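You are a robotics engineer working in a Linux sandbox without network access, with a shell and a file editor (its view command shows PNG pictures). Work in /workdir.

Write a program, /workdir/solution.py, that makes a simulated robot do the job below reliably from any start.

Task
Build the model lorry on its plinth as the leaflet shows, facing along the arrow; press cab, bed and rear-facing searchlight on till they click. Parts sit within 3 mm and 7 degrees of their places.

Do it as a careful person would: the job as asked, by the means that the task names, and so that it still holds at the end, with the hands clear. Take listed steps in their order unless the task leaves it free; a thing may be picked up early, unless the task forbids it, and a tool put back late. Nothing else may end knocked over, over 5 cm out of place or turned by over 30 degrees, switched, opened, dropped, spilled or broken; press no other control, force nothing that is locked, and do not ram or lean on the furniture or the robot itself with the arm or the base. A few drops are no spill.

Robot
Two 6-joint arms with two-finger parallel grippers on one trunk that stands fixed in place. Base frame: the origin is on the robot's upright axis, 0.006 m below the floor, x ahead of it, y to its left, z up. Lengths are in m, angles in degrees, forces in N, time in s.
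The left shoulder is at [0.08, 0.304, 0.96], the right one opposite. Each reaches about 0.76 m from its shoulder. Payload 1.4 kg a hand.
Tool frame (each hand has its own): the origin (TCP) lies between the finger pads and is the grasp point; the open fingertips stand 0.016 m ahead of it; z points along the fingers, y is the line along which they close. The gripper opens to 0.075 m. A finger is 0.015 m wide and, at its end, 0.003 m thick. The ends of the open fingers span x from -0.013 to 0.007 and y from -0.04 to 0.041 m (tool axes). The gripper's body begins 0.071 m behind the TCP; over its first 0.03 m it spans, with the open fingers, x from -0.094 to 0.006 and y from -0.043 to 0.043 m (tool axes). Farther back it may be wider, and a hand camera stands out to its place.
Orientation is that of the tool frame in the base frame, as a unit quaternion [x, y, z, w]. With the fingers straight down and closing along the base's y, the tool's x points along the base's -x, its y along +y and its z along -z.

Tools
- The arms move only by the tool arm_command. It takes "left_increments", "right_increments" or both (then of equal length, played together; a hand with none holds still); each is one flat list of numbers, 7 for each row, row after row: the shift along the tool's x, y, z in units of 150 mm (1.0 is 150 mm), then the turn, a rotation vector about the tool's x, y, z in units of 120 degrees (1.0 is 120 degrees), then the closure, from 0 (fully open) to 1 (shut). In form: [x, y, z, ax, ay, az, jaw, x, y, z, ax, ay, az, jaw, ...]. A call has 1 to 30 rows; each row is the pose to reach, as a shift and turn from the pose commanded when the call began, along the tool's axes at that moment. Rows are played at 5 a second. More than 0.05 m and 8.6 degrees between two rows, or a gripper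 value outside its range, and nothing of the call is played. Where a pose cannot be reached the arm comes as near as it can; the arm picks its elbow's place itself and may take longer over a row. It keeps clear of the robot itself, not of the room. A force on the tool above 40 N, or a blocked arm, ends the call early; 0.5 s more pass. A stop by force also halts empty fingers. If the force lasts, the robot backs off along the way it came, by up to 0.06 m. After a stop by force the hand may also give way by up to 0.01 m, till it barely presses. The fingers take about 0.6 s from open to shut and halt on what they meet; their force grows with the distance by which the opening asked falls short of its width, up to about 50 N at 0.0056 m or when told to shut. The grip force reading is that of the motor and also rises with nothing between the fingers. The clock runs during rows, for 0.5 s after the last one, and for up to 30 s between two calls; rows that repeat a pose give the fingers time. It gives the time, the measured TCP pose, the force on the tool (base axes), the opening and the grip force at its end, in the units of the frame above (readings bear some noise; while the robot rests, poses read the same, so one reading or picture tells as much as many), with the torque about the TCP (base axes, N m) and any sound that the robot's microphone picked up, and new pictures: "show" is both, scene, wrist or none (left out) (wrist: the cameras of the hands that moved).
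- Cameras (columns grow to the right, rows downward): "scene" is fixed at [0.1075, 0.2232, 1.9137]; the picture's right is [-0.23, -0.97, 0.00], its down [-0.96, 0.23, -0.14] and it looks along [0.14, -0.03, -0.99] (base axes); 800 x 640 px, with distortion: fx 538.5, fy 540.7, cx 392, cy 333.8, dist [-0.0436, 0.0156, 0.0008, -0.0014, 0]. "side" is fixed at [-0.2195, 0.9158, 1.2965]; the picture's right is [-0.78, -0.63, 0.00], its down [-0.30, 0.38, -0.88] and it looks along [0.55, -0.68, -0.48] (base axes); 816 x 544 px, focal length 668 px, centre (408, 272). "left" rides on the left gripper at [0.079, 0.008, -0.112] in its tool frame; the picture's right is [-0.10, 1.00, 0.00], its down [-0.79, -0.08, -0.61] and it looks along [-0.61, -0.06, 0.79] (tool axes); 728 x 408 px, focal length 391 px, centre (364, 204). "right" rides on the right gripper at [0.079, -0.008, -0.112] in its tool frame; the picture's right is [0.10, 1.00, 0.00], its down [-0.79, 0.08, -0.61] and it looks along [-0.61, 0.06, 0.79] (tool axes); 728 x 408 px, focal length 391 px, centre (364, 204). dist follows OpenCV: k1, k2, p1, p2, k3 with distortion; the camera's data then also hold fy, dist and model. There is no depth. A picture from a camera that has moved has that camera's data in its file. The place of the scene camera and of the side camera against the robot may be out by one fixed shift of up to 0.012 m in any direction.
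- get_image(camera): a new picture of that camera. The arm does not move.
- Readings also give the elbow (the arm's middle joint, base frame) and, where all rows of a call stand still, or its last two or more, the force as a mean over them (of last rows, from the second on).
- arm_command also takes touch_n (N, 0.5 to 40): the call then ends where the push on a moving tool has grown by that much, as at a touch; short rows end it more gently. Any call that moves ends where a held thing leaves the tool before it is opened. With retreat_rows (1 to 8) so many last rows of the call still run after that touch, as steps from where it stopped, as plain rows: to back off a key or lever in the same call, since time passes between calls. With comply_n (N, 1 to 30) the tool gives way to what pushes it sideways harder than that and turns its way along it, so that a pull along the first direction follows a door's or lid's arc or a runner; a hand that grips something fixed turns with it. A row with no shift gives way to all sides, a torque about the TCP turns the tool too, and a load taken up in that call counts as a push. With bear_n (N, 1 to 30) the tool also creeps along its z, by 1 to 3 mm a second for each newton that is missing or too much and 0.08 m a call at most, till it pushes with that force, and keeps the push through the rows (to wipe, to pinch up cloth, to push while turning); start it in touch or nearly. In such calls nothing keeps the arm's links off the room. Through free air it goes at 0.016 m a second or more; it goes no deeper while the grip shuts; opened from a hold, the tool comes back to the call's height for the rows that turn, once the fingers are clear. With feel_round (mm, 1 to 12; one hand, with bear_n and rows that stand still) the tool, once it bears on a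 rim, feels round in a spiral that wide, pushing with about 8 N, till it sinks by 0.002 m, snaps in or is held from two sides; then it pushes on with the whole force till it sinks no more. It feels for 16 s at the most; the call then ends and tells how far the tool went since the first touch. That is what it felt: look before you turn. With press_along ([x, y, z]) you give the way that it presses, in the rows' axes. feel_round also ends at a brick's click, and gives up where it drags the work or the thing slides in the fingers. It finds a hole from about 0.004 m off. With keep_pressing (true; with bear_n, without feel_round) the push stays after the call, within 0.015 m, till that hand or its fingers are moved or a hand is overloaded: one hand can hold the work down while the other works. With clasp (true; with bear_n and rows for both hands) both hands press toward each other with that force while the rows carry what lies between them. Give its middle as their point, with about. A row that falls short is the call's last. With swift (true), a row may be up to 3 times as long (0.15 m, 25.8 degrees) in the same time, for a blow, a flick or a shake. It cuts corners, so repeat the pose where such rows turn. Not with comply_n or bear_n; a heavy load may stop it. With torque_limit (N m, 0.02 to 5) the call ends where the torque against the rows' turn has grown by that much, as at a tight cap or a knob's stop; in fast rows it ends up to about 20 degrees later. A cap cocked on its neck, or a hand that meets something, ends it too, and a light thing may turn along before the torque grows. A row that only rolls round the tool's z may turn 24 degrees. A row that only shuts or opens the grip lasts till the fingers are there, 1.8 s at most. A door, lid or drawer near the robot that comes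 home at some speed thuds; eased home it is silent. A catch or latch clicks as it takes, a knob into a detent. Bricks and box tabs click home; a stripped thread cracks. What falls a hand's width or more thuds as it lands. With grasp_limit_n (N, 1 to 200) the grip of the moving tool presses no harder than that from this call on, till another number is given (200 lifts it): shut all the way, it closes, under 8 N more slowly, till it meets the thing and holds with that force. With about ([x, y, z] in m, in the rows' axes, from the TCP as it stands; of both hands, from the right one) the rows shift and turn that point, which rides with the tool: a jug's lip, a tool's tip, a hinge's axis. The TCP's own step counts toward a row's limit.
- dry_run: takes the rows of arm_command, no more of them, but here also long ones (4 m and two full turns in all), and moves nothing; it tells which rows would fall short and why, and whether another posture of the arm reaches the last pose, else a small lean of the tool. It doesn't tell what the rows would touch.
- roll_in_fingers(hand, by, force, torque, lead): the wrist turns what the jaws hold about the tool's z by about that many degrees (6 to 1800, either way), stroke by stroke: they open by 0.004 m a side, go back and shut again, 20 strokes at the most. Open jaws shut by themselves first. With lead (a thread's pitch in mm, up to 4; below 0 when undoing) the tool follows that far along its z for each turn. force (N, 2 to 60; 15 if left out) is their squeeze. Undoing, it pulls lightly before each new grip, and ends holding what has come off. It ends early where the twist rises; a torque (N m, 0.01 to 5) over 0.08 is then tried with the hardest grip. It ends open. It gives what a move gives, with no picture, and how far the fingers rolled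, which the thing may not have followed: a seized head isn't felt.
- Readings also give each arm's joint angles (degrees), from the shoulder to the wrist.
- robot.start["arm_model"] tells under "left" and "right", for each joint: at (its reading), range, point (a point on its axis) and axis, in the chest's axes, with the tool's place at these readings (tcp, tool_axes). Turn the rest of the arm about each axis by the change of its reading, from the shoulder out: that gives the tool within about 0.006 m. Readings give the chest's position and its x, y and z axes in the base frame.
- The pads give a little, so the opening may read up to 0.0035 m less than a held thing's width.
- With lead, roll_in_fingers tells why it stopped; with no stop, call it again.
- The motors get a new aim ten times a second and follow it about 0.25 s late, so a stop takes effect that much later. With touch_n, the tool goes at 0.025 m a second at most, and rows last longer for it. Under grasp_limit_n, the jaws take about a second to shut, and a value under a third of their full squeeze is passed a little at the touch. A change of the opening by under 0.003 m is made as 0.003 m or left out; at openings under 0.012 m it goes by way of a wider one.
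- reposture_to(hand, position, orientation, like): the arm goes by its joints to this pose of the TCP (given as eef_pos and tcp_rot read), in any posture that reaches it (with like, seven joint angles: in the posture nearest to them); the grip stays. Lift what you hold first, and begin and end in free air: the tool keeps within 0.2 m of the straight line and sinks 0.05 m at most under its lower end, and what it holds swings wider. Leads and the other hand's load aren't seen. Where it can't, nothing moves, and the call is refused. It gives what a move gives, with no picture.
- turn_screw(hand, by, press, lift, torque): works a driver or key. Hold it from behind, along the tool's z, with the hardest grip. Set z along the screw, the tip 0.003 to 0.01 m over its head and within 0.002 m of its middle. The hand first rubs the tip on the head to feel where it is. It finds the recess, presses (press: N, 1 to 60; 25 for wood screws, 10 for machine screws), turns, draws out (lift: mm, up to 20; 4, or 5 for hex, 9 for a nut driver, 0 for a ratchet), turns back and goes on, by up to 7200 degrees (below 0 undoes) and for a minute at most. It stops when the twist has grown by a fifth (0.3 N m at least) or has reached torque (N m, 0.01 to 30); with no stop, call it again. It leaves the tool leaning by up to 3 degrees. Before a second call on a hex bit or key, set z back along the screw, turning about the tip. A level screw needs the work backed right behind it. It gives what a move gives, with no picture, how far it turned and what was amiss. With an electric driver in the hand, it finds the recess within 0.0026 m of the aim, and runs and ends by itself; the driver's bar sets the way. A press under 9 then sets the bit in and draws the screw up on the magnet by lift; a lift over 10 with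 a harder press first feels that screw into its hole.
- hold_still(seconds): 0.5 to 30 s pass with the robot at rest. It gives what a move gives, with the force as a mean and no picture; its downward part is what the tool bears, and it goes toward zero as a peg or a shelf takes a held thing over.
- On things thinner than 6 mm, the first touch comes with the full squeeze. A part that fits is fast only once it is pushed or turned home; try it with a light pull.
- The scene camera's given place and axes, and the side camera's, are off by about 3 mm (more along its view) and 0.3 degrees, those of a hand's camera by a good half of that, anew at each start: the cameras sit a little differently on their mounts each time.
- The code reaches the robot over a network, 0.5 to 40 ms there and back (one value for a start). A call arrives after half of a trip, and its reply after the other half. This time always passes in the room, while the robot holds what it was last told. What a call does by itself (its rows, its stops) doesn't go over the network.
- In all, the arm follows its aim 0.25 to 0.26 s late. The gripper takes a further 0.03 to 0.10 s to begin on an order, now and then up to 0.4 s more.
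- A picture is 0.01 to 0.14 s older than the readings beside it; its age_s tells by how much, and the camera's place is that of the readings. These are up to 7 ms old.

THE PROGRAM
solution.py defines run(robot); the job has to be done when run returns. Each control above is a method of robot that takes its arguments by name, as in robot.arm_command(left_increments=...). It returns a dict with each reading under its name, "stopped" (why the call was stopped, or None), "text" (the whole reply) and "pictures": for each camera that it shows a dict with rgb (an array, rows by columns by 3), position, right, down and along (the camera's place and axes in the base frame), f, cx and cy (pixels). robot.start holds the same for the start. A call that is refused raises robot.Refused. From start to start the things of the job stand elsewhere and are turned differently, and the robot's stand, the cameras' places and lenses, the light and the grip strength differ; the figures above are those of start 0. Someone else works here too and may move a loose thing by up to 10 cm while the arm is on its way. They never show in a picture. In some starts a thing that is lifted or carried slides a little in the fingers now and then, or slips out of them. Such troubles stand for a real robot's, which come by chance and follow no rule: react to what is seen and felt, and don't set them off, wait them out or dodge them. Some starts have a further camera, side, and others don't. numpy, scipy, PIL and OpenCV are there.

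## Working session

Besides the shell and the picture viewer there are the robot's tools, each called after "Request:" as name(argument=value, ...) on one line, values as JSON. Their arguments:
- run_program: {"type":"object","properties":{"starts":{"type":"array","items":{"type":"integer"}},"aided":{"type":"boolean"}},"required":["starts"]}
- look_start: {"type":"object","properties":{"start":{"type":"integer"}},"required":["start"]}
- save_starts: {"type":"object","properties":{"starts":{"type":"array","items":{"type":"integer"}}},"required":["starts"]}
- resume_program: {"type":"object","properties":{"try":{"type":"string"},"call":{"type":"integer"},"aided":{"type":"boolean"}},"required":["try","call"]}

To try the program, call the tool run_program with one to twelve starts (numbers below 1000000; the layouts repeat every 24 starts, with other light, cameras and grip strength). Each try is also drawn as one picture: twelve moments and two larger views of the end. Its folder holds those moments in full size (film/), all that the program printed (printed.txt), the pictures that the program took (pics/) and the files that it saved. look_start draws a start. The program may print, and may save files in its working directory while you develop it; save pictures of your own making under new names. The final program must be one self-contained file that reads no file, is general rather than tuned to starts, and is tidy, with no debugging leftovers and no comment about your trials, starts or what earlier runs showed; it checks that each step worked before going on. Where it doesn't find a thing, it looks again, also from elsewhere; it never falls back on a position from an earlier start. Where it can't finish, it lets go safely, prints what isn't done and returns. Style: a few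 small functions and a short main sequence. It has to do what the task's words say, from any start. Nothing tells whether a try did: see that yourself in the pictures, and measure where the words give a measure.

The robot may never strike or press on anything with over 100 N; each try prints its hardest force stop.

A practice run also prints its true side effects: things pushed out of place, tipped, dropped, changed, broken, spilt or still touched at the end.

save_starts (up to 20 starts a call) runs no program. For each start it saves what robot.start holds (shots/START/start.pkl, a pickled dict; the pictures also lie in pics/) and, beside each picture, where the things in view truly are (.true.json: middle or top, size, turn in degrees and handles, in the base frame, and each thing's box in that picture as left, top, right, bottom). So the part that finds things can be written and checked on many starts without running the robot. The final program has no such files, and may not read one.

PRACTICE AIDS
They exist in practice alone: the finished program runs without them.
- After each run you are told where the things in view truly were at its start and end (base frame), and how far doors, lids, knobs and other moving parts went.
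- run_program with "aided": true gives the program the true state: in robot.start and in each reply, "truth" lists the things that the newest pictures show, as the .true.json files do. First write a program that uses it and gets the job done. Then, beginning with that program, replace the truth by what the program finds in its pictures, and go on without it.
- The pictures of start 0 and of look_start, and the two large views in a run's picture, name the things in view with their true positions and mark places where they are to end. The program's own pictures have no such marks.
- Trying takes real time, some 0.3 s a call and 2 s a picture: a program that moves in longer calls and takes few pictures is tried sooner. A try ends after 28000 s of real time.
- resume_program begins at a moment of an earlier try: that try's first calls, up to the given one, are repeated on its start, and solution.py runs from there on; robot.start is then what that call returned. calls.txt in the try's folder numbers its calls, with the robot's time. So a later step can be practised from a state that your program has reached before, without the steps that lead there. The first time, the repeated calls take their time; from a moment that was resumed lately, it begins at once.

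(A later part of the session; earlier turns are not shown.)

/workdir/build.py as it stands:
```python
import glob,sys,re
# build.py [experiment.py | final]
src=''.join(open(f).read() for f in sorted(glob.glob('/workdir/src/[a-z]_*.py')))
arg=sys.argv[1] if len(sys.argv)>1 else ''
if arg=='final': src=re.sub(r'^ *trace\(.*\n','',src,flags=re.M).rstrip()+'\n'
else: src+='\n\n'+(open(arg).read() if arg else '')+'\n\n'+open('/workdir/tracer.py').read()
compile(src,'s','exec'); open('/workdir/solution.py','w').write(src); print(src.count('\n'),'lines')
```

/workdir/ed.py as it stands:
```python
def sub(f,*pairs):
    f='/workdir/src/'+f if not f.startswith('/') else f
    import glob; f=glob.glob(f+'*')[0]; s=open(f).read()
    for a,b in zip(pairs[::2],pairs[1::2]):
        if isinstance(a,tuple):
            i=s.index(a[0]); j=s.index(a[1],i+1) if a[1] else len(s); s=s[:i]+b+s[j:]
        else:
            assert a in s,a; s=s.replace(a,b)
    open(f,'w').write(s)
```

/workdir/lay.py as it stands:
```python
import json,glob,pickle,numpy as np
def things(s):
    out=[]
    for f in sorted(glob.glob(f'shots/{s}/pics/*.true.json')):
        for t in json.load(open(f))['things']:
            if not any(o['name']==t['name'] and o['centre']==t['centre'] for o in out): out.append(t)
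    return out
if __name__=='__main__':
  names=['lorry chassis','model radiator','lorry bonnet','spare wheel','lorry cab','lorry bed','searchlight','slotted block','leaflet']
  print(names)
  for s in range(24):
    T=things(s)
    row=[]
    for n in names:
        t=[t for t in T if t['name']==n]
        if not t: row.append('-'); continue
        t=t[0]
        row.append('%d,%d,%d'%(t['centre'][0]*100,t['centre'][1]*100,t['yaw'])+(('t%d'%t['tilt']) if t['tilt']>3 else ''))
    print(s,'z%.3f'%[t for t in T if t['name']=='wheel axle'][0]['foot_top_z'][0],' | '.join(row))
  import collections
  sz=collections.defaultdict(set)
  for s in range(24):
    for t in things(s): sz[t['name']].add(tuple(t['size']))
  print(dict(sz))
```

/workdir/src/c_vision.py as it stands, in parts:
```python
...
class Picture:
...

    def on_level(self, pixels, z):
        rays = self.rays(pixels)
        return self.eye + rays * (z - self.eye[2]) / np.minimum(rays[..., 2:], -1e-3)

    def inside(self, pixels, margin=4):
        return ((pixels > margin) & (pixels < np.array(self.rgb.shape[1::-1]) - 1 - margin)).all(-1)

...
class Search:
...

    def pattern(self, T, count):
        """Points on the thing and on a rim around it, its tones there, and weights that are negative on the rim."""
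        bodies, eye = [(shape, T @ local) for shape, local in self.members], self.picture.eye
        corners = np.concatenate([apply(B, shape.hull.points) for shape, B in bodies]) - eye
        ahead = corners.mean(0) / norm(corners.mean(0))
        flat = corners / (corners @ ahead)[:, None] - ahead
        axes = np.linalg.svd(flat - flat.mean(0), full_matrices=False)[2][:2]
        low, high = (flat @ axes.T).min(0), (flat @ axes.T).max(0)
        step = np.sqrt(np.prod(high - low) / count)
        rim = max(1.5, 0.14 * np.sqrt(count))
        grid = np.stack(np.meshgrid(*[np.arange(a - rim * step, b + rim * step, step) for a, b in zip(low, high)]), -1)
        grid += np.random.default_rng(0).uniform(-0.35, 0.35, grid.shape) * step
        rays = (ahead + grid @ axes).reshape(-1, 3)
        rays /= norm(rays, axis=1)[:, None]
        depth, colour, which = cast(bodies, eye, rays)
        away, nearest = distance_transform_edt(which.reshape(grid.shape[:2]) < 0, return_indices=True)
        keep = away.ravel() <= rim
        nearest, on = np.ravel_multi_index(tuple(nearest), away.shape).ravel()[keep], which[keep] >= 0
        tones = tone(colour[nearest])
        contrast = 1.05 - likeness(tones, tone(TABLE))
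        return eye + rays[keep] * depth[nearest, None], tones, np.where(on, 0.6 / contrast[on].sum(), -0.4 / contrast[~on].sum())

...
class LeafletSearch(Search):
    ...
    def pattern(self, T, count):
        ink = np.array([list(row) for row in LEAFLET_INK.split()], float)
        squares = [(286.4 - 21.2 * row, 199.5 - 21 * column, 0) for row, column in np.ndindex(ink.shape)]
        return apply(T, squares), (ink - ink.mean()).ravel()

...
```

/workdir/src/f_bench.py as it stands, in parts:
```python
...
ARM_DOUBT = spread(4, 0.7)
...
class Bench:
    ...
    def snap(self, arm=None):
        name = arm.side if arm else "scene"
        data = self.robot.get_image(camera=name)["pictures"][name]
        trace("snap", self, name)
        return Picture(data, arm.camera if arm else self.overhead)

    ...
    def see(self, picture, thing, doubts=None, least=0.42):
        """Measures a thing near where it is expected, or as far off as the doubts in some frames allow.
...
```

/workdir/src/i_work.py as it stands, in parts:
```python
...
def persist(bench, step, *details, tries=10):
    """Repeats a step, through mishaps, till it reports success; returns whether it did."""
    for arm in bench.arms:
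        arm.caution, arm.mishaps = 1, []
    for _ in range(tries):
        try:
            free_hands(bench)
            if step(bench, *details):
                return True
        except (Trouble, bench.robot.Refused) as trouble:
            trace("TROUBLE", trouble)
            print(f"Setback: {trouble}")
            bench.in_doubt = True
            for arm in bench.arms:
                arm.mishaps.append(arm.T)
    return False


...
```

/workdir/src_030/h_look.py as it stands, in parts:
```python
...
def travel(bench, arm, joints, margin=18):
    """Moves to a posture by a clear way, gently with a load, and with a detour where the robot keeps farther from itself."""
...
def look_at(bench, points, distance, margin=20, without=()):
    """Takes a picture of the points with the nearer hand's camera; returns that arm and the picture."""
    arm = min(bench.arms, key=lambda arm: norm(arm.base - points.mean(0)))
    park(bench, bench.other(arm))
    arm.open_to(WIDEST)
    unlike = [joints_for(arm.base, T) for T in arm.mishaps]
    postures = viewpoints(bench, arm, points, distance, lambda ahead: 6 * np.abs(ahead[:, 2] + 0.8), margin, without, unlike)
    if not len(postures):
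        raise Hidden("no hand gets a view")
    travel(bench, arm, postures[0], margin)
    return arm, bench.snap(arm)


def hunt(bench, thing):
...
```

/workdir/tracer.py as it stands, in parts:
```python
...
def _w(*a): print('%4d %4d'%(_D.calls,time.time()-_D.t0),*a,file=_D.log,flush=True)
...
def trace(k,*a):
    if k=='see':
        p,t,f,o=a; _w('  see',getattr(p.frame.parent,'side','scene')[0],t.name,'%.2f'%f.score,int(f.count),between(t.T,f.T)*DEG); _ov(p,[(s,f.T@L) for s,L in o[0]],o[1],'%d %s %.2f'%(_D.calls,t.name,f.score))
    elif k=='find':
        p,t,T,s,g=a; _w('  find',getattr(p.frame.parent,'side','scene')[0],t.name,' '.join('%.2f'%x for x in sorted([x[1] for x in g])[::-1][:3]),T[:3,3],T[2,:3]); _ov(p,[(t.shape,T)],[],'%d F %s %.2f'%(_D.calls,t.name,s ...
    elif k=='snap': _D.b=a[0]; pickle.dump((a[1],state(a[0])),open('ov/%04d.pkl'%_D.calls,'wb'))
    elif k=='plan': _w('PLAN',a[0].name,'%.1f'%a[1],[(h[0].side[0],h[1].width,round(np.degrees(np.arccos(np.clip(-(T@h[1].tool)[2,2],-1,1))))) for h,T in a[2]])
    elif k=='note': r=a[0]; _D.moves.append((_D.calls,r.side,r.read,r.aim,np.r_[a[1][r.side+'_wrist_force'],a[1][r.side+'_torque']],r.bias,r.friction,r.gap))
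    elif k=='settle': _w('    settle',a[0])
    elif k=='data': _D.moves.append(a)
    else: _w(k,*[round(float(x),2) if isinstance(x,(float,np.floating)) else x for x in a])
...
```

```bash
cd /workdir && python3 build.py final && (python3 -m pyflakes solution.py 2>&1 | head); cat > unused.py <<'EOF'
import ast,re,collections
s=open('solution.py').read(); t=ast.parse(s)
for f in ast.walk(t):
    if isinstance(f,ast.FunctionDef):
        st={n.id for n in ast.walk(f) if isinstance(n,ast.Name) and isinstance(n.ctx,ast.Store)}|{a.arg for a in f.args.args}
        ld={n.id for n in ast.walk(f) if isinstance(n,ast.Name) and isinstance(n.ctx,ast.Load)}
        u=st-ld-{'_','self'}
        if u: print('local',f.name,u)
W=collections.Counter(re.findall(r'\w+',s))
names={n.name for n in ast.walk(t) if isinstance(n,(ast.FunctionDef,ast.ClassDef))}|{n.id for n in ast.walk(t) if isinstance(n,ast.Name)}|{n.attr for n in ast.walk(t) if isinstance(n,ast.Attribute) and isinstance(n.ctx,ast.Store)}|{(a.asname or a.name) for n in ast.walk(t) if isinstance(n,(ast.Import,ast.ImportFrom)) for a in n.names}
import builtins
print('once',[n for n in names if W[n]<2 and not hasattr(builtins,n)])
print('long',sum(len(l)>140 for l in s.split('\n')),max(map(len,s.split('\n'))))
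print(sorted([(f.end_lineno-f.lineno,f.name) for f in ast.walk(t) if isinstance(f,ast.FunctionDef)])[::-1][:6])
EOF
python3 unused.py; sed -n 1,215p solution.py
```

```text
2186 lines
python3.13: No module named pyflakes
local pattern {'count'}
once ['__getitem__', 'on_level']
long 3 149
[(35, 'insert'), (28, 'grasp'), (28, 'find'), (28, 'cast'), (26, 'explore'), (24, 'plan')]
"""Builds the model lorry on its plinth, part by part in the leaflet's order.

Lengths are in mm and poses are 4x4 matrices. Things are found by fitting their shapes to the
pictures. The lorry's frame lies on the middle of the plinth's top, x along the arrow, z up.
"""
import contextlib
import copy
import functools
import itertools

import cv2
import numpy as np
from scipy.linalg import block_diag
from scipy.ndimage import distance_transform_edt
from scipy.spatial import ConvexHull
from scipy.spatial.transform import Rotation

norm = np.linalg.norm
X, Y, Z = np.eye(3)
SAME = np.eye(4)


# ---------------------------------------------------------------- poses

def pose(rotation=np.eye(3), place=(0, 0, 0)):
    T = np.eye(4)
    T[:3, :3], T[:3, 3] = rotation, place
    return T


def shift(x=0.0, y=0.0, z=0.0):
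    return pose(place=(x, y, z))


def rot(vector):
    return cv2.Rodrigues(np.asarray(vector, float))[0]


def turn(axis, degrees):
    return pose(rot(np.radians(degrees) * np.asarray(axis)))


def inv(T):
    return pose(T[:3, :3].T, -T[:3, :3].T @ T[:3, 3])


def apply(T, points):
    return np.asarray(points) @ T[:3, :3].T + T[:3, 3]


def rotvec(R):
    v = np.array([R[2, 1] - R[1, 2], R[0, 2] - R[2, 0], R[1, 0] - R[0, 1]]) / 2
    cos = (R[0, 0] + R[1, 1] + R[2, 2] - 1) / 2
    if cos < -0.99:
        return Rotation.from_matrix(R[:3, :3]).as_rotvec()
    return v * np.arctan2(norm(v), cos) / max(norm(v), 1e-12)


def nudged(T, step):
    """T shifted by step[:3] and turned about its own origin by step[3:], both in the outer axes."""
    return pose(rot(step[3:]) @ T[:3, :3], T[:3, 3] + step[:3])


def between(A, B):
    """The step that nudges A to B."""
    return np.r_[B[:3, 3] - A[:3, 3], rotvec(B[:3, :3] @ A[:3, :3].T)]


def apart(A, B):
    step = between(A, B)
    return norm(step[:3]), np.degrees(norm(step[3:]))


def lever(arm):
    """Maps a step about one point to the same motion about a point that lies `arm` farther on."""
    M = np.eye(6)
    M[:3, 3:] = np.cross(np.eye(3), arm).T
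    return M


def spread(mm, degrees):
    """Covariance of a step with these standard deviations."""
    return np.diag(np.r_[np.ones(3) * mm, np.ones(3) * np.radians(degrees)] ** 2)


def lying(mm, degrees):
    """Uncertainty of a thing that lies on something level."""
    return spread((mm, mm, 0.5), (1, 1, degrees))


# ---------------------------------------------------------------- shapes

class Solid:
    """A convex piece of one colour."""

    def __init__(self, points, colour):
        hull = ConvexHull(np.asarray(points, float))
        self.planes, face = np.unique(hull.equations.round(4), axis=0, return_inverse=True)
        self.points, self.colour = hull.points[hull.vertices], np.array(colour, float)
        self.half = np.ptp(self.points, axis=0) / 2
        self.centre = self.points.min(0) + self.half
        self.radius = norm(self.points - self.centre, axis=1).max()
        face = face.ravel()
        i, k = np.nonzero(face[:, None] < face[hull.neighbors])
        self.edges = hull.points[np.c_[hull.simplices[i, (k + 1) % 3], hull.simplices[i, (k + 2) % 3]]]
        self.sides = self.planes[np.c_[face[i], face[hull.neighbors[i, k]]]]

    def box_distance(self, points):
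        out = np.abs(points - self.centre) - self.half
        return norm(np.maximum(out, 0), axis=-1) + np.minimum(out.max(-1), 0)

    def distance(self, points):
        gaps = self.box_distance(points)
        near = gaps < 8
        gaps[near] = np.maximum(gaps[near], (points[near] @ self.planes[:, :3].T + self.planes[:, 3]).max(1))
        return gaps


class Shape:
    def __init__(self, solids):
        self.solids = solids
        self.edges = np.concatenate([s.edges for s in solids])
        self.sides = np.concatenate([s.sides for s in solids])
        self.hull = Solid(np.concatenate([s.points for s in solids]), (0, 0, 0))

    def distance(self, points, within):
        """How far points are from the shape at least; it is looked at more closely `within` that distance."""
        gaps = self.hull.box_distance(points)
        near = gaps < within
        if near.any():
            gaps[near] = np.min([solid.distance(points[near]) for solid in self.solids], 0)
        return gaps

    def skin(self, spacing):
        """Points that cover the surface."""
        points = []
        for solid in self.solids:
            for a, b, c in solid.points[ConvexHull(solid.points).simplices]:
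                n = int(max(norm(b - a), norm(c - a), norm(c - b)) / spacing) + 1
                points += [a + ((b - a) * i + (c - a) * k) / n for i in range(n + 1) for k in range(n + 1 - i)]
        points = np.array(points)
        points, kept = points[np.argsort(-norm(points - self.hull.centre, axis=1))], []
        while len(points):
            kept.append(points[0])
            points = points[norm(points - points[0], axis=1) > 0.8 * spacing]
        return np.array(kept)


def box(x, y, z, colour, T=SAME):
    return Solid(apply(T, list(itertools.product(x, y, z))), colour)


def both(half, middle=0.0):
    return middle - half, middle + half


def tenon(x, y, z, bevel, colour):
    top = itertools.product((x[0] + bevel, x[1] - bevel), (y[0] + bevel, y[1] - bevel), z[1:])
    return Solid([*itertools.product(x, y, (z[0], z[1] - bevel)), *top], colour)


def rounded(x, y, z, radius, colour):
    ball = np.array([v for v in itertools.product((-1, -0.58, 0, 0.58, 1), repeat=3) if max(np.abs(v)) == 1
                     and (0 in v or min(np.abs(v)) == 1)])
    cores = np.array(list(itertools.product(*[(a + radius, b - radius) for a, b in (x, y, z)])))
    return Solid((cores[:, None] + radius * ball / norm(ball, axis=1)[:, None]).reshape(-1, 3), colour)


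def lathe(profile, colour, T=SAME, facets=20):
    """A body of revolution about z; the profile lists (radius, height)."""
    angles = np.arange(facets) * 2 * np.pi / facets
    return Solid(apply(T, [(r * np.cos(a), r * np.sin(a), z) for r, z in profile for a in angles]), colour)


def prism(outline, z, colour, T=SAME):
    return Solid(apply(T, [(x, y, h) for x, y in outline for h in z]), colour)


def cast(bodies, eye, rays):
    """Distance, shaded colour and body number of what each unit ray meets among (shape, pose) bodies."""
    depth, which = np.full(len(rays), np.inf), np.full(len(rays), -1)
    colour = np.tile(TABLE, (len(rays), 1))

    def towards(solid, origin, dirs):
        gap = solid.centre - origin
        reach = gap @ gap - solid.radius ** 2
        return np.nonzero(dirs @ gap > (np.sqrt(reach) if reach > 0 else -np.inf))[0]

    for number, (shape, T) in enumerate(bodies):
        origin, dirs = apply(inv(T), eye), rays @ T[:3, :3]
        near = towards(shape.hull, origin, dirs)
        dirs = dirs[near].astype(np.float32)
        for solid in shape.solids if len(near) else ():
            some = towards(solid, origin, dirs)
            height = (solid.planes[:, :3] @ origin + solid.planes[:, 3]).astype(np.float32)
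            front = height > 0
            if not len(some) or not front.any():
                continue
            scaled = (solid.planes[:, :3] / -np.where(height == 0, -1e-6, height)[:, None]).astype(np.float32)
            nearness = scaled[front] @ dirs[some].T
            enter, leave = nearness.min(0), (scaled[~front] @ dirs[some].T).max(0)
            hit = (enter > leave) & (enter > 1 / depth[near[some]])
            index = near[some[hit]]
            up = (solid.planes[front, :3] @ T[2, :3])[nearness[:, hit].argmin(0)]
            depth[index], which[index] = 1 / enter[hit], number
            colour[index] = solid.colour * (0.68 + 0.32 * up)[:, None]
    return depth, colour, which


# ---------------------------------------------------------------- the things

TABLE = np.array([0.92, 0.92, 0.92])
GREEN, WOOD, BLACK, IRON = (0.42, 0.56, 0.35), (1.08, 0.9, 0.68), (0.24, 0.24, 0.24), (0.33, 0.33, 0.32)
FELT, BROWN, OAK, GREY = (0.76, 0.72, 0.65), (0.6, 0.4, 0.33), (0.82, 0.6, 0.4), (0.68, 0.72, 0.72)
WHITE, CREAM, BRASS, GLASS = (1.2, 1.2, 1.2), (1.15, 1.13, 0.98), (0.9, 0.7, 0.35), (0.95, 1.08, 1.2)
```

```bash
cd /workdir && cat > /tmp/x.py <<'EOF'
from ed import *
sub('c_',('    def on_level','    def inside'),'','''    def pattern(self, T, count):
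        ink''','''    def pattern(self, T, _):
        ink''')
sub('i_','except (Trouble, bench.robot.Refused) as trouble:','except (Trouble, bench.robot.Refused, ValueError, IndexError, cv2.error) as trouble:')
sub('h_','''        travel(bench, arm, postures[0], margin)
        if bench.see(bench.snap(arm), base, {arm: 2 * ARM_DOUBT}, 0.65):
            used.append(arm.joints)
''','''        if len(postures):
            travel(bench, arm, postures[0], margin)
            if bench.see(bench.snap(arm), base, {arm: 2 * ARM_DOUBT}, 0.65):
                used.append(arm.joints)
''')
sub('/workdir/tracer.py',"    elif k=='settle':","    elif k=='TROUBLE' and not isinstance(a[0],Trouble): _w('TROUBLE EXC',traceback.format_exc())\n    elif k=='settle':")
EOF
python3 - < /tmp/x.py; python3 build.py; cp -r src src_032; cat sm.py; cat stand2.py
```

```text
2260 lines
import sys,re,glob
for f in sorted(glob.glob(f'/workdir/runs/{int(sys.argv[1]):03d}_start*/log.txt'),key=lambda f:int(f.split('start')[1].split('/')[0])):
    o=[];n=0
    for l in open(f):
        w=l.split()
        if ' LOWERED' in l: n=int(re.search(r' (\d) \[',l)[1])
        elif ' PLACED' in l: o.append('%s%s%s'%(w[3][:3],w[0],'(%d)'%n if n else '')); n=0
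        elif 'heard:' in l: o.append({'snap':'+'}.get(w[-1],w[-1].upper()+w[0]))
        elif 'TROUBLE' in l: o.append('T'+w[0])
        elif 'END' in l: o.append('END %s %ss cpu%s'%(w[0],w[1],w[-1]))
    print(f.split('start')[1].split('/')[0]+':',' '.join(o).replace('+ ','+'))
from lay import things
import numpy as np,glob,re
def P(s): return {x['name']:(np.array(x['centre'])*1000,x['yaw']) for x in things(s) if x['name'] not in('wheel axle','side board')}
S=sorted(int(d.split('/')[1]) for d in glob.glob('shots/*')); V=[]
for L in range(24):
    a=P(L); o={}
    for s in S:
        if s%24==L:
            b=P(s); k=[n for n in a if n in b and n not in('leaflet','paint bottle','slotted block')]; d=np.r_[np.mean([b[n][0]-a[n][0] for n in k],0)[:2],(b['lorry chassis'][1]-a['lorry chassis'][1]+180)%360-180]
            far=max(min(np.hypot(x['centre'][0]*1000-60,x['centre'][1]*1000-y) for y in(300,-300)) for x in things(s) if x['name'] not in('leaflet','paint bottle'))
            key=next((q for q in o if np.abs(d-q[:3]).max()<4),tuple(d.round().astype(int).tolist())+(far,)); o.setdefault(key,[]).append(s)
    print(L,*['%d,%d,%d°,r%d:%dx(%d)'%(*k,len(v),v[0]) for k,v in o.items()]); V+=[v[0] for v in o.values()]
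print(len(S),len(V)); open('variants.txt','w').write(' '.join(map(str,V)))
```

Request:
run_program(starts=[92,82,159,167,301,412,523,634,745,856,967,278])

```text
start 92: the program ran to its end; ended at 608 s after 401 calls; force stops 0; side effects: none; picture: runs/037_start92/film.png
truly, at the start (base frame, m): wheel axle middle [0.739, 0.124, 0.767], turned -7.0 degrees; wheel axle middle [0.576, 0.077, 0.767], turned -27.0 degrees; wheel axle middle [0.813, 0.223, 0.767], turned 149.0 degrees; lorry chassis middle [0.669, 0.367, 0.764], turned -94.0 degrees; model radiator middle [0.283, -0.428, 0.766], turned 57.0 degrees; lorry bonnet middle [0.22, -0.298, 0.764], turned 119.0 degrees; spare wheel middle [0.43, -0.186, 0.753], turned -48.0 degrees; side board middle [0.447, -0.302, 0.768], turned -151.0 degrees; side board middle [0.465, -0.334, 0.768], turned -151.0 degrees; tail board middle [0.482, -0.365, 0.768], turned -151.0 degrees; lorry cab middle [0.456, -0.063, 0.77], turned -24.0 degrees; lorry bed middle [0.347, -0.252, 0.771], turned -36.0 degrees; searchlight middle [0.526, -0.237, 0.764], turned -128.0 degrees; slotted block middle [0.465, -0.334, 0.755], turned -151.0 degrees
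truly, at the end (base frame, m): wheel axle middle [0.829, 0.114, 0.768], turned 173.0 degrees; wheel axle middle [0.64, 0.004, 0.782], turned -123.0 degrees; wheel axle middle [0.813, 0.223, 0.767], turned 149.0 degrees; lorry chassis middle [0.669, 0.367, 0.764], turned -94.0 degrees; model radiator middle [0.283, -0.428, 0.766], turned 57.0 degrees; lorry bonnet middle [0.22, -0.298, 0.764], turned 119.0 degrees; spare wheel middle [0.43, -0.186, 0.753], turned -48.0 degrees; side board middle [0.447, -0.302, 0.768], turned -151.0 degrees; side board middle [0.465, -0.334, 0.768], turned -151.0 degrees; tail board middle [0.482, -0.365, 0.768], turned -151.0 degrees; lorry cab middle [0.456, -0.063, 0.77], turned -24.0 degrees; lorry bed middle [0.347, -0.252, 0.771], turned -36.0 degrees; searchlight middle [0.526, -0.237, 0.764], turned -128.0 degrees
Setback: the axle is not where it was
Setback: the axle is not where it was
Setback: no way to bring the axle to its place
Setback: no way to bring the axle to its place
Setback: no way to bring the axle to its place
Setback: the fingers do not get round the axle
Setback: no way to bring the axle to its place
Setback: no way to bring the axle to its place
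Setback: no way to bring the axle to its place
Setback: no way to bring the axle to its place
Not done: axle, axle, chassis, bonnet, radiator, cab, bed, spare wheel, side board, side board, tail board, searchlight

start 82: the program ran to its end; ended at 1999 s after 1958 calls; force stops 0; side effects: none; picture: runs/037_start82/film.png
truly, at the start (base frame, m): wheel axle middle [0.573, 0.367, 0.77], turned 25.0 degrees; wheel axle middle [0.435, 0.135, 0.77], turned -84.0 degrees; wheel axle middle [0.469, 0.568, 0.77], turned 3.0 degrees; lorry chassis middle [0.338, 0.366, 0.767], turned -82.0 degrees; model radiator middle [0.551, -0.232, 0.769], turned -77.0 degrees; lorry bonnet middle [0.481, 0.054, 0.767], turned 86.0 degrees; spare wheel middle [0.345, 0.085, 0.756], turned -53.0 degrees; side board middle [0.666, -0.162, 0.771], turned -69.0 degrees; side board middle [0.699, -0.149, 0.771], turned -69.0 degrees; tail board middle [0.733, -0.137, 0.771], turned -69.0 degrees; lorry cab middle [0.555, -0.126, 0.773], turned 18.0 degrees; lorry bed middle [0.42, -0.125, 0.774], turned 132.0 degrees; searchlight middle [0.582, -0.313, 0.767], turned -147.0 degrees
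truly, at the end (base frame, m): wheel axle middle [0.577, 0.049, 0.784], turned 99.0 degrees; wheel axle middle [0.551, 0.211, 0.784], turned -81.0 degrees; wheel axle middle [0.569, 0.097, 0.784], turned -81.0 degrees; lorry chassis middle [0.562, 0.14, 0.796], turned -81.0 degrees; model radiator middle [0.545, 0.241, 0.824], turned -81.0 degrees; lorry bonnet middle [0.551, 0.209, 0.822], turned 100.0 degrees; spare wheel middle [0.577, 0.058, 0.827], turned -126.0 degrees; side board middle [0.533, 0.072, 0.834], turned -80.0 degrees; side board middle [0.611, 0.086, 0.834], turned -80.0 degrees; tail board middle [0.582, 0.023, 0.834], turned 10.0 degrees; lorry cab middle [0.558, 0.164, 0.837], turned -80.0 degrees; lorry bed middle [0.573, 0.076, 0.829], turned -80.0 degrees; searchlight middle [0.569, 0.097, 0.866], turned -81.0 degrees
The lorry is built.

start 159: the program ran to its end; ended at 1610 s after 1485 calls; force stops 0; side effects: none; picture: runs/037_start159/film.png
truly, at the start (base frame, m): wheel axle middle [0.429, 0.083, 0.769], turned -23.0 degrees; wheel axle middle [0.727, 0.232, 0.769], turned -117.0 degrees; wheel axle middle [0.603, 0.126, 0.769], turned 25.0 degrees; lorry chassis middle [0.397, 0.393, 0.765], turned -114.0 degrees; model radiator middle [0.371, -0.481, 0.768], turned 29.0 degrees; lorry bonnet middle [0.588, -0.222, 0.766], turned -13.0 degrees; spare wheel middle [0.363, 0.188, 0.755], turned 53.0 degrees; side board middle [0.476, -0.336, 0.77], turned -110.0 degrees; side board middle [0.51, -0.348, 0.77], turned -110.0 degrees; tail board middle [0.544, -0.361, 0.77], turned -110.0 degrees; lorry cab middle [0.339, -0.289, 0.771], turned -38.0 degrees; lorry bed middle [0.385, -0.056,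 0.773], turned 70.0 degrees; searchlight middle [0.43, -0.175, 0.766], turned -70.0 degrees; slotted block middle [0.51, -0.348, 0.756], turned -110.0 degrees
truly, at the end (base frame, m): wheel axle middle [0.524, 0.05, 0.783], turned 82.0 degrees; wheel axle middle [0.508, -0.064, 0.783], turned -98.0 degrees; wheel axle middle [0.501, -0.112, 0.783], turned 82.0 degrees; lorry chassis middle [0.514, -0.021, 0.794], turned -98.0 degrees; model radiator middle [0.529, 0.08, 0.823], turned -99.0 degrees; lorry bonnet middle [0.524, 0.047, 0.821], turned 82.0 degrees; spare wheel middle [0.502, -0.105, 0.826], turned 27.0 degrees; side board middle [0.544, -0.09, 0.833], turned -98.0 degrees; side board middle [0.466, -0.078, 0.833], turned -98.0 degrees; tail board middle [0.497, -0.14, 0.833], turned 172.0 degrees; lorry cab middle [0.517, 0.002, 0.836], turned -98.0 degrees; lorry bed middle [0.504, -0.086, 0.828], turned -98.0 degrees; searchlight middle [0.507, -0.065, 0.865], turned -99.0 degrees
The lorry is built.

start 167: the program ran to its end; ended at 898 s after 678 calls; force stops 0; side effects: none; picture: runs/037_start167/film.png
truly, at the start (base frame, m): wheel axle middle [0.609, 0.463, 0.769], turned 164.0 degrees; wheel axle middle [0.632, 0.191, 0.769], turned 86.0 degrees; wheel axle middle [0.511, 0.002, 0.769], turned -9.0 degrees; lorry chassis middle [0.442, 0.278, 0.765], turned -98.0 degrees; model radiator middle [0.73, -0.592, 0.768], turned 106.0 degrees; lorry bonnet middle [0.636, -0.295, 0.766], turned -64.0 degrees; spare wheel middle [0.426, -0.105, 0.755], turned -125.0 degrees; side board middle [0.707, -0.342, 0.77], turned -79.0 degrees; side board middle [0.742, -0.335, 0.77], turned -79.0 degrees;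 tail board middle [0.778, -0.328, 0.77], turned -79.0 degrees; lorry cab middle [0.508, -0.404, 0.771], turned 101.0 degrees; lorry bed middle [0.505, -0.229, 0.773], turned -79.0 degrees; searchlight middle [0.632, -0.401, 0.765], turned -26.0 degrees
truly, at the end (base frame, m): wheel axle middle [0.627, -0.109, 0.783], turned 94.0 degrees; wheel axle middle [0.63, -0.154, 0.783], turned -86.0 degrees; wheel axle middle [0.62, 0.01, 0.783], turned -86.0 degrees; lorry chassis middle [0.442, 0.278, 0.765], turned -98.0 degrees; model radiator middle [0.73, -0.592, 0.768], turned 106.0 degrees; lorry bonnet middle [0.636, -0.295, 0.766], turned -64.0 degrees; spare wheel middle [0.426, -0.105, 0.755], turned -125.0 degrees; side board middle [0.707, -0.342, 0.77], turned -79.0 degrees; side board middle [0.742, -0.335, 0.77], turned -79.0 degrees; tail board middle [0.778, -0.328, 0.77], turned -79.0 degrees; lorry cab middle [0.508, -0.404, 0.771], turned 101.0 degrees; lorry bed middle [0.505, -0.229, 0.773], turned -79.0 degrees; searchlight middle [0.632, -0.401, 0.765], turned -26.0 degrees
Setback: no way to bring the chassis to its place
Setback: no way to bring the chassis to its place
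Setback: no way to bring the chassis to its place
Setback: no way to bring the chassis to its place
Setback: no way to bring the chassis to its place
Setback: no way to bring the chassis to its place
Setback: no way to bring the chassis to its place
Setback: no way to bring the chassis to its place
Setback: no way to bring the chassis to its place
Setback: no way to bring the chassis to its place
Not done: chassis, bonnet, radiator, cab, bed, spare wheel, side board, side board, tail board, searchlight

start 301: the program ran to its end; ended at 1488 s after 1340 calls; force stops 0; side effects: none; picture: runs/037_start301/film.png
truly, at the start (base frame, m): wheel axle middle [0.508, 0.054, 0.756], turned 22.0 degrees; wheel axle middle [0.446, 0.311, 0.756], turned -170.0 degrees; wheel axle middle [0.329, 0.268, 0.756], turned 148.0 degrees; lorry chassis middle [0.212, 0.233, 0.753], turned -83.0 degrees; model radiator middle [0.5, -0.143, 0.755], turned -32.0 degrees; lorry bonnet middle [0.247, -0.034, 0.753], turned -141.0 degrees; spare wheel middle [0.251, 0.068, 0.742], turned 50.0 degrees; side board middle [0.37, -0.366, 0.757], turned -87.0 degrees; side board middle [0.406, -0.364, 0.757], turned -87.0 degrees; tail board middle [0.442, -0.363, 0.757], turned -87.0 degrees; lorry cab middle [0.602, -0.401, 0.759], turned 83.0 degrees; lorry bed middle [0.283, -0.222, 0.76], turned 19.0 degrees; searchlight middle [0.354, -0.495, 0.753], turned -155.0 degrees; slotted block middle [0.406, -0.364, 0.744], turned -87.0 degrees; leaflet middle [0.679, 0.013, 0.868], turned -87.0 degrees
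truly, at the end (base frame, m): wheel axle middle [0.392, 0.036, 0.771], turned 93.0 degrees; wheel axle middle [0.398, -0.079, 0.771], turned -87.0 degrees; wheel axle middle [0.401, -0.127, 0.771], turned 93.0 degrees; lorry chassis middle [0.395, -0.036, 0.782], turned -87.0 degrees; model radiator middle [0.389, 0.066, 0.811], turned -87.0 degrees; lorry bonnet middle [0.391, 0.033, 0.809], turned -87.0 degrees; spare wheel middle [0.4, -0.12, 0.814], turned -44.0 degrees; side board middle [0.359, -0.1, 0.821], turned 93.0 degrees; side board middle [0.439, -0.097, 0.821], turned 93.0 degrees; tail board middle [0.402, -0.155, 0.821], turned 3.0 degrees; lorry cab middle [0.394, -0.012, 0.824], turned -87.0 degrees; lorry bed middle [0.399, -0.101, 0.816], turned -87.0 degrees; searchlight middle [0.398, -0.08, 0.853], turned -87.0 degrees
The lorry is built.

start 412: the program ran to its end; ended at 1554 s after 1380 calls; force stops 0; side effects: none; picture: runs/037_start412/film.png
truly, at the start (base frame, m): wheel axle middle [0.392, -0.114, 0.771], turned -122.0 degrees; wheel axle middle [0.751, 0.241, 0.771], turned 173.0 degrees; wheel axle middle [0.618, 0.121, 0.771], turned 24.0 degrees; lorry chassis middle [0.536, 0.345, 0.767], turned -84.0 degrees; model radiator middle [0.416, -0.482, 0.77], turned 94.0 degrees; lorry bonnet middle [0.637, -0.17, 0.768], turned -136.0 degrees; spare wheel middle [0.485, 0.128, 0.757], turned -151.0 degrees; side board middle [0.505, -0.342, 0.772], turned -90.0 degrees; side board middle [0.541, -0.342, 0.772], turned -90.0 degrees; tail board middle [0.577, -0.343, 0.772], turned -90.0 degrees; lorry cab middle [0.52, -0.471, 0.773], turned 157.0 degrees; lorry bed middle [0.399, -0.261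, 0.775], turned -65.0 degrees; searchlight middle [0.295, -0.419, 0.767], turned -113.0 degrees; slotted block middle [0.541, -0.342, 0.758], turned -90.0 degrees
truly, at the end (base frame, m): wheel axle middle [0.532, -0.166, 0.785], turned -101.0 degrees; wheel axle middle [0.541, -0.119, 0.785], turned 79.0 degrees; wheel axle middle [0.563, -0.005, 0.785], turned 79.0 degrees; lorry chassis middle [0.549, -0.076, 0.796], turned -101.0 degrees; model radiator middle [0.568, 0.024, 0.825], turned -101.0 degrees; lorry bonnet middle [0.562, -0.008, 0.823], turned -101.0 degrees; spare wheel middle [0.532, -0.159, 0.828], turned -164.0 degrees; side board middle [0.497, -0.13, 0.835], turned 78.0 degrees; side board middle [0.576, -0.146, 0.835], turned 79.0 degrees; tail board middle [0.525, -0.193, 0.835], turned -12.0 degrees; lorry cab middle [0.554, -0.053, 0.838], turned -101.0 degrees; lorry bed middle [0.536, -0.141, 0.83], turned -102.0 degrees; searchlight middle [0.541, -0.119, 0.867], turned -102.0 degrees
The lorry is built.

start 523: the program ran to its end; ended at 1511 s after 1402 calls; force stops 0; side effects: none; picture: runs/037_start523/film.png
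truly, at the start (base frame, m): wheel axle middle [0.639, -0.016, 0.762], turned -96.0 degrees; wheel axle middle [0.458, 0.056, 0.762], turned -95.0 degrees; wheel axle middle [0.623, 0.158, 0.762], turned -26.0 degrees; lorry chassis middle [0.462, 0.261, 0.759], turned -119.0 degrees; model radiator middle [0.566, -0.327, 0.761], turned -94.0 degrees; lorry bonnet middle [0.277, -0.555, 0.759], turned -22.0 degrees; spare wheel middle [0.367, -0.075, 0.748], turned 84.0 degrees; side board middle [0.489, -0.412, 0.763], turned -125.0 degrees; side board middle [0.519, -0.432, 0.763], turned -125.0 degrees; tail board middle [0.548, -0.453, 0.763], turned -125.0 degrees; lorry cab middle [0.47, -0.572, 0.765], turned -120.0 degrees; lorry bed middle [0.364, -0.413, 0.766], turned 32.0 degrees; searchlight middle [0.374, -0.241, 0.759], turned -5.0 degrees; slotted block middle [0.519, -0.432, 0.75], turned -125.0 degrees
truly, at the end (base frame, m): wheel axle middle [0.535, -0.088, 0.776], turned -102.0 degrees; wheel axle middle [0.5, -0.248, 0.776], turned -102.0 degrees; wheel axle middle [0.511, -0.201, 0.776], turned -102.0 degrees; lorry chassis middle [0.519, -0.158, 0.788], turned -102.0 degrees; model radiator middle [0.541, -0.058, 0.817], turned -103.0 degrees; lorry bonnet middle [0.534, -0.09, 0.814], turned 78.0 degrees; spare wheel middle [0.501, -0.24, 0.82], turned -38.0 degrees; side board middle [0.545, -0.228, 0.827], turned 78.0 degrees; side board middle [0.467, -0.21, 0.827], turned -102.0 degrees; tail board middle [0.494, -0.274, 0.827], turned -12.0 degrees; lorry cab middle [0.524, -0.135, 0.83], turned -103.0 degrees; lorry bed middle [0.505, -0.222, 0.822], turned -102.0 degrees; searchlight middle [0.51, -0.201, 0.858], turned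 -102.0 degrees
The lorry is built.

start 634: the program ran to its end; ended at 1647 s after 1512 calls; force stops 0; side effects: none; picture: runs/037_start634/film.png
truly, at the start (base frame, m): wheel axle middle [0.466, 0.401, 0.763], turned 25.0 degrees; wheel axle middle [0.329, 0.168, 0.763], turned -84.0 degrees; wheel axle middle [0.363, 0.601, 0.763], turned 3.0 degrees; lorry chassis middle [0.231, 0.4, 0.76], turned -82.0 degrees; model radiator middle [0.444, -0.199, 0.762], turned -77.0 degrees; lorry bonnet middle [0.375, 0.087, 0.76], turned 86.0 degrees; spare wheel middle [0.238, 0.118, 0.749], turned -53.0 degrees; side board middle [0.559, -0.129, 0.764], turned -69.0 degrees; side board middle [0.593, -0.116, 0.764], turned -69.0 degrees; tail board middle [0.626, -0.103, 0.764], turned -69.0 degrees; lorry cab middle [0.448, -0.093, 0.766], turned 18.0 degrees; lorry bed middle [0.313, -0.091, 0.767], turned 132.0 degrees; searchlight middle [0.476, -0.279, 0.76], turned -147.0 degrees
truly, at the end (base frame, m): wheel axle middle [0.47, 0.082, 0.777], turned 99.0 degrees; wheel axle middle [0.444, 0.244, 0.777], turned -81.0 degrees; wheel axle middle [0.463, 0.129, 0.777], turned -81.0 degrees; lorry chassis middle [0.455, 0.173, 0.789], turned -81.0 degrees; model radiator middle [0.438, 0.274, 0.817], turned -81.0 degrees; lorry bonnet middle [0.444, 0.241, 0.815], turned 99.0 degrees; spare wheel middle [0.469, 0.09, 0.821], turned 70.0 degrees; side board middle [0.426, 0.105, 0.828], turned -80.0 degrees; side board middle [0.505, 0.118, 0.828], turned -80.0 degrees; tail board middle [0.475, 0.056, 0.828], turned 10.0 degrees; lorry cab middle [0.452, 0.196, 0.831], turned -80.0 degrees; lorry bed middle [0.466, 0.109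, 0.823], turned -80.0 degrees; searchlight middle [0.463, 0.13, 0.859], turned -81.0 degrees
The lorry is built.

start 745: the program ran to its end; ended at 1566 s after 1436 calls; force stops 0; side effects: none; picture: runs/037_start745/film.png
truly, at the start (base frame, m): wheel axle middle [0.405, 0.188, 0.754], turned -84.0 degrees; wheel axle middle [0.484, 0.314, 0.754], turned 82.0 degrees; wheel axle middle [0.494, 0.439, 0.754], turned -153.0 degrees; lorry chassis middle [0.24, 0.326, 0.75], turned -75.0 degrees; model radiator middle [0.216, -0.036, 0.753], turned 108.0 degrees; lorry bonnet middle [0.32, -0.06, 0.751], turned -103.0 degrees; spare wheel middle [0.512, 0.053, 0.74], turned 174.0 degrees; side board middle [0.517, -0.289, 0.755], turned -89.0 degrees; side board middle [0.553, -0.289, 0.755], turned -89.0 degrees; tail board middle [0.589, -0.288, 0.755], turned -89.0 degrees; lorry cab middle [0.39, -0.296, 0.757], turned -6.0 degrees; lorry bed middle [0.258, -0.234, 0.758], turned 69.0 degrees; searchlight middle [0.417, -0.396, 0.751], turned -76.0 degrees; slotted block middle [0.553, -0.289, 0.741], turned -89.0 degrees; leaflet middle [0.705, -0.041, 0.866], turned -84.0 degrees
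truly, at the end (base frame, m): wheel axle middle [0.405, 0.065, 0.768], turned -86.0 degrees; wheel axle middle [0.417, -0.099, 0.768], turned 94.0 degrees; wheel axle middle [0.414, -0.051, 0.768], turned -86.0 degrees; lorry chassis middle [0.41, -0.007, 0.78], turned -86.0 degrees; model radiator middle [0.402, 0.096, 0.808], turned -86.0 degrees; lorry bonnet middle [0.405, 0.063, 0.806], turned -85.0 degrees; spare wheel middle [0.417, -0.091, 0.812], turned 164.0 degrees; side board middle [0.455, -0.066, 0.819], turned -85.0 degrees; side board middle [0.375, -0.072, 0.819], turned -85.0 degrees; tail board middle [0.42, -0.125, 0.819], turned 5.0 degrees; lorry cab middle [0.408, 0.017, 0.821], turned -85.0 degrees; lorry bed middle [0.415, -0.072, 0.814], turned -85.0 degrees; searchlight middle [0.413, -0.05, 0.85], turned -85.0 degrees
The lorry is built.

start 856: the program ran to its end; ended at 1710 s after 1532 calls; force stops 0; side effects: none; picture: runs/037_start856/film.png
truly, at the start (base frame, m): wheel axle middle [0.62, 0.234, 0.768], turned 145.0 degrees; wheel axle middle [0.515, 0.223, 0.768], turned 23.0 degrees; wheel axle middle [0.654, 0.359, 0.768], turned 11.0 degrees; lorry chassis middle [0.384, 0.278, 0.765], turned -81.0 degrees; model radiator middle [0.586, -0.177, 0.767], turned 163.0 degrees; lorry bonnet middle [0.452, -0.158, 0.765], turned -92.0 degrees; spare wheel middle [0.417, 0.112, 0.754], turned 170.0 degrees; side board middle [0.584, -0.3, 0.769], turned -111.0 degrees; side board middle [0.618, -0.313, 0.769], turned -111.0 degrees; tail board middle [0.652, -0.326, 0.769], turned -111.0 degrees; lorry cab middle [0.429, -0.404, 0.771], turned -145.0 degrees; lorry bed middle [0.389, -0.001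, 0.772], turned 22.0 degrees; searchlight middle [0.602, -0.427, 0.765], turned -132.0 degrees; slotted block middle [0.618, -0.313, 0.756], turned -111.0 degrees
truly, at the end (base frame, m): wheel axle middle [0.555, -0.101, 0.782], turned 91.0 degrees; wheel axle middle [0.551, 0.063, 0.782], turned 91.0 degrees; wheel axle middle [0.554, -0.053, 0.782], turned 91.0 degrees; lorry chassis middle [0.552, -0.01, 0.794], turned -89.0 degrees; model radiator middle [0.55, 0.093, 0.822], turned -89.0 degrees; lorry bonnet middle [0.55, 0.06, 0.82], turned -89.0 degrees; spare wheel middle [0.554, -0.094, 0.826], turned 169.0 degrees; side board middle [0.594, -0.072, 0.833], turned 91.0 degrees; side board middle [0.513, -0.073, 0.833], turned 91.0 degrees; tail board middle [0.554, -0.129, 0.833], turned 1.0 degrees; lorry cab middle [0.552, 0.014, 0.836], turned -90.0 degrees; lorry bed middle [0.554, -0.075, 0.828], turned -89.0 degrees; searchlight middle [0.553, -0.054, 0.864], turned -89.0 degrees
The lorry is built.

start 967: the program ran to its end; ended at 1434 s after 1314 calls; force stops 0; side effects: none; picture: runs/037_start967/film.png
truly, at the start (base frame, m): wheel axle middle [0.314, 0.082, 0.757], turned -143.0 degrees; wheel axle middle [0.51, 0.362, 0.757], turned 126.0 degrees; wheel axle middle [0.489, 0.262, 0.757], turned -74.0 degrees; lorry chassis middle [0.325, 0.309, 0.753], turned -93.0 degrees; model radiator middle [0.471, -0.237, 0.756], turned 166.0 degrees; lorry bonnet middle [0.585, -0.323, 0.754], turned 70.0 degrees; spare wheel middle [0.242, -0.042, 0.743], turned -178.0 degrees; side board middle [0.37, -0.368, 0.758], turned -79.0 degrees; side board middle [0.405, -0.361, 0.758], turned -79.0 degrees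; tail board middle [0.441, -0.355, 0.758], turned -79.0 degrees; lorry cab middle [0.306, -0.487, 0.76], turned -174.0 degrees; lorry bed middle [0.202, -0.417, 0.761], turned 94.0 degrees; searchlight middle [0.298, -0.113, 0.754], turned -8.0 degrees; slotted block middle [0.405, -0.361, 0.744], turned -79.0 degrees; leaflet middle [0.715, -0.005, 0.869], turned -105.0 degrees
truly, at the end (base frame, m): wheel axle middle [0.45, 0.025, 0.771], turned -96.0 degrees; wheel axle middle [0.437, -0.09, 0.771], turned 84.0 degrees; wheel axle middle [0.431, -0.138, 0.771], turned -96.0 degrees; lorry chassis middle [0.441, -0.047, 0.782], turned -96.0 degrees; model radiator middle [0.453, 0.055, 0.811], turned -96.0 degrees; lorry bonnet middle [0.449, 0.022, 0.809], turned 84.0 degrees; spare wheel middle [0.431, -0.131, 0.814], turned 74.0 degrees; side board middle [0.395, -0.105, 0.821], turned 83.0 degrees; side board middle [0.473, -0.114, 0.821], turned 83.0 degrees; tail board middle [0.428, -0.166, 0.821], turned -7.0 degrees; lorry cab middle [0.444, -0.024, 0.824], turned -96.0 degrees; lorry bed middle [0.434, -0.112, 0.816], turned -97.0 degrees; searchlight middle [0.436, -0.091, 0.853], turned -97.0 degrees
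The lorry is built.

start 278: the program ran to its end; ended at 1631 s after 1456 calls; force stops 0; side effects: none; picture: runs/037_start278/film.png
truly, at the start (base frame, m): wheel axle middle [0.476, 0.592, 0.765], turned -67.0 degrees; wheel axle middle [0.418, 0.419, 0.765], turned -177.0 degrees; wheel axle middle [0.257, 0.635, 0.765], turned -27.0 degrees; lorry chassis middle [0.292, 0.357, 0.761], turned -92.0 degrees; model radiator middle [0.441, -0.351, 0.764], turned 157.0 degrees; lorry bonnet middle [0.612, -0.221, 0.762], turned -2.0 degrees; spare wheel middle [0.512, -0.023, 0.751], turned -51.0 degrees; side board middle [0.498, -0.121, 0.766], turned -101.0 degrees; side board middle [0.534, -0.128, 0.766], turned -101.0 degrees; tail board middle [0.569, -0.134, 0.766], turned -101.0 degrees; lorry cab middle [0.323, -0.192, 0.767], turned 83.0 degrees; lorry bed middle [0.322, 0.121, 0.769], turned 175.0 degrees; searchlight middle [0.314, -0.085, 0.761], turned 74.0 degrees; slotted block middle [0.534, -0.128, 0.752], turned -101.0 degrees; leaflet middle [0.676, 0.265, 0.876], turned -98.0 degrees
truly, at the end (base frame, m): wheel axle middle [0.468, 0.099, 0.779], turned -81.0 degrees; wheel axle middle [0.444, 0.261, 0.779], turned 99.0 degrees; wheel axle middle [0.461, 0.147, 0.779], turned -81.0 degrees; lorry chassis middle [0.454, 0.19, 0.79], turned -81.0 degrees; model radiator middle [0.438, 0.291, 0.819], turned -81.0 degrees; lorry bonnet middle [0.443, 0.259, 0.817], turned 98.0 degrees; spare wheel middle [0.466, 0.107, 0.822], turned -70.0 degrees; side board middle [0.503, 0.135, 0.829], turned -81.0 degrees; side board middle [0.424, 0.122, 0.829], turned -82.0 degrees; tail board middle [0.471, 0.072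, 0.829], turned -171.0 degrees; lorry cab middle [0.45, 0.213, 0.832], turned -82.0 degrees; lorry bed middle [0.464, 0.125, 0.824], turned -82.0 degrees; searchlight middle [0.461, 0.147, 0.861], turned -82.0 degrees
The lorry is built.
```

```bash
cd /workdir && python3 sm.py 37; grep -h "PLAN\|SHIFT" runs/037_start82/log.txt | cut -c1-120
```

```text
82: axl99 axl158 axl219 cha268 bon315 rad413 +cab534 +bed644 spa707 sid829 sid910 tai983 +sea1082 END 1143 2195s cpu246
92: axl95 T115 T136 T148 T157 T165 T194 T204 T213 T221 T229 END 237 520s cpu45
159: axl87 axl147 axl195 cha245 bon302 rad402(1) +cab507 +bed590 spa641 sid697 sid753 tai799 +sea885 END 892 1653s cpu105
167: axl87 axl192 axl244 T256 T267 T281 T295 T309 T323 T337 T352 T362 T377 END 393 734s cpu57
278: axl89 axl142 axl187 cha234 bon327 rad411 +cab480 +bed537 spa590 sid655 sid710 tai760 +sea854 END 865 1678s cpu99
301: axl110 axl194(2) axl240 cha294 bon345 rad395 +cab492 +bed549 spa596 sid645 sid696 tai741 +sea792 END 804 1512s cpu97
412: axl99 axl148 axl207 cha313 bon374 rad427 +cab508 +bed568 spa616 sid670 sid723 tai768 +sea819 END 829 1597s cpu95
523: axl94 axl143 axl194 cha261 bon321 rad380 +cab452 +bed515 spa566 sid644 sid700 tai751 +sea807 END 830 1584s cpu91
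634: axl88 axl132 axl176 cha234 bon279 rad332 +cab431 +bed498 spa552 sid647 sid703 tai756 +sea821 END 896 1795s cpu187
745: axl100 axl153 axl200 cha268 bon329 rad392 +cab481 +bed538 spa588 sid660 sid717 tai769 +sea826 END 847 1563s cpu92
856: axl102 axl150 axl194 cha259 bon304 rad387 +cab441 +bed505 spa557 sid649 sid721(1) tai773 +sea860 END 913 1844s cpu233
967: axl89 axl148 axl194 cha242 bon291 rad338 +cab400 +bed491 spa536 sid585 sid634 tai687 +sea778 END 791 1471s cpu88
  54  197 PLAN axle 4.5 [('l', 12, 10)]
 108  274 PLAN axle 7.2 [('l', 12, 30)]
 168  357 PLAN axle 5.7 [('l', 12, 22)]
 230  444 PLAN chassis 5.5 [('l', 50, 15)]
 279  534 PLAN bonnet 4.5 [('l', 47, 15)]
 324  604 PLAN radiator 16.4 [('r', 14.8, 15), ('l', 62.2, 8)]
 361  664 PLAN radiator 5.9 [('l', 62.2, 8)]
 425  781 PLAN cab 21.9 [('r', 59, 45), ('l', 59, 0)]
 475  862 PLAN cab 6.4 [('l', 59, 0)]
 546  991 PLAN bed 15.5 [('r', 24, 8), ('l', 24, 23)]
 579 1045 PLAN bed 7.7 [('l', 24, 22)]
 657 1200 PLAN spare wheel 11.1 [('l', 42, 28)]
 720 1476 SHIFT slotted block 63.9 33
 757 1551 PLAN side board 20.7 [('l', 5, 50)]
 842 1694 PLAN side board 11.7 [('l', 5, 20)]
 924 1833 PLAN tail board 17.4 [('l', 5, 40)]
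 995 1953 PLAN searchlight 25.6 [('r', 42, 15), ('r', 42, 0)]
1034 2002 PLAN searchlight 13.5 [('r', 42, 82)]
1101 2143 PLAN slotted block 18.7 [('r', 60, 44)]
```

View /workdir/runs/037_start82/film.png

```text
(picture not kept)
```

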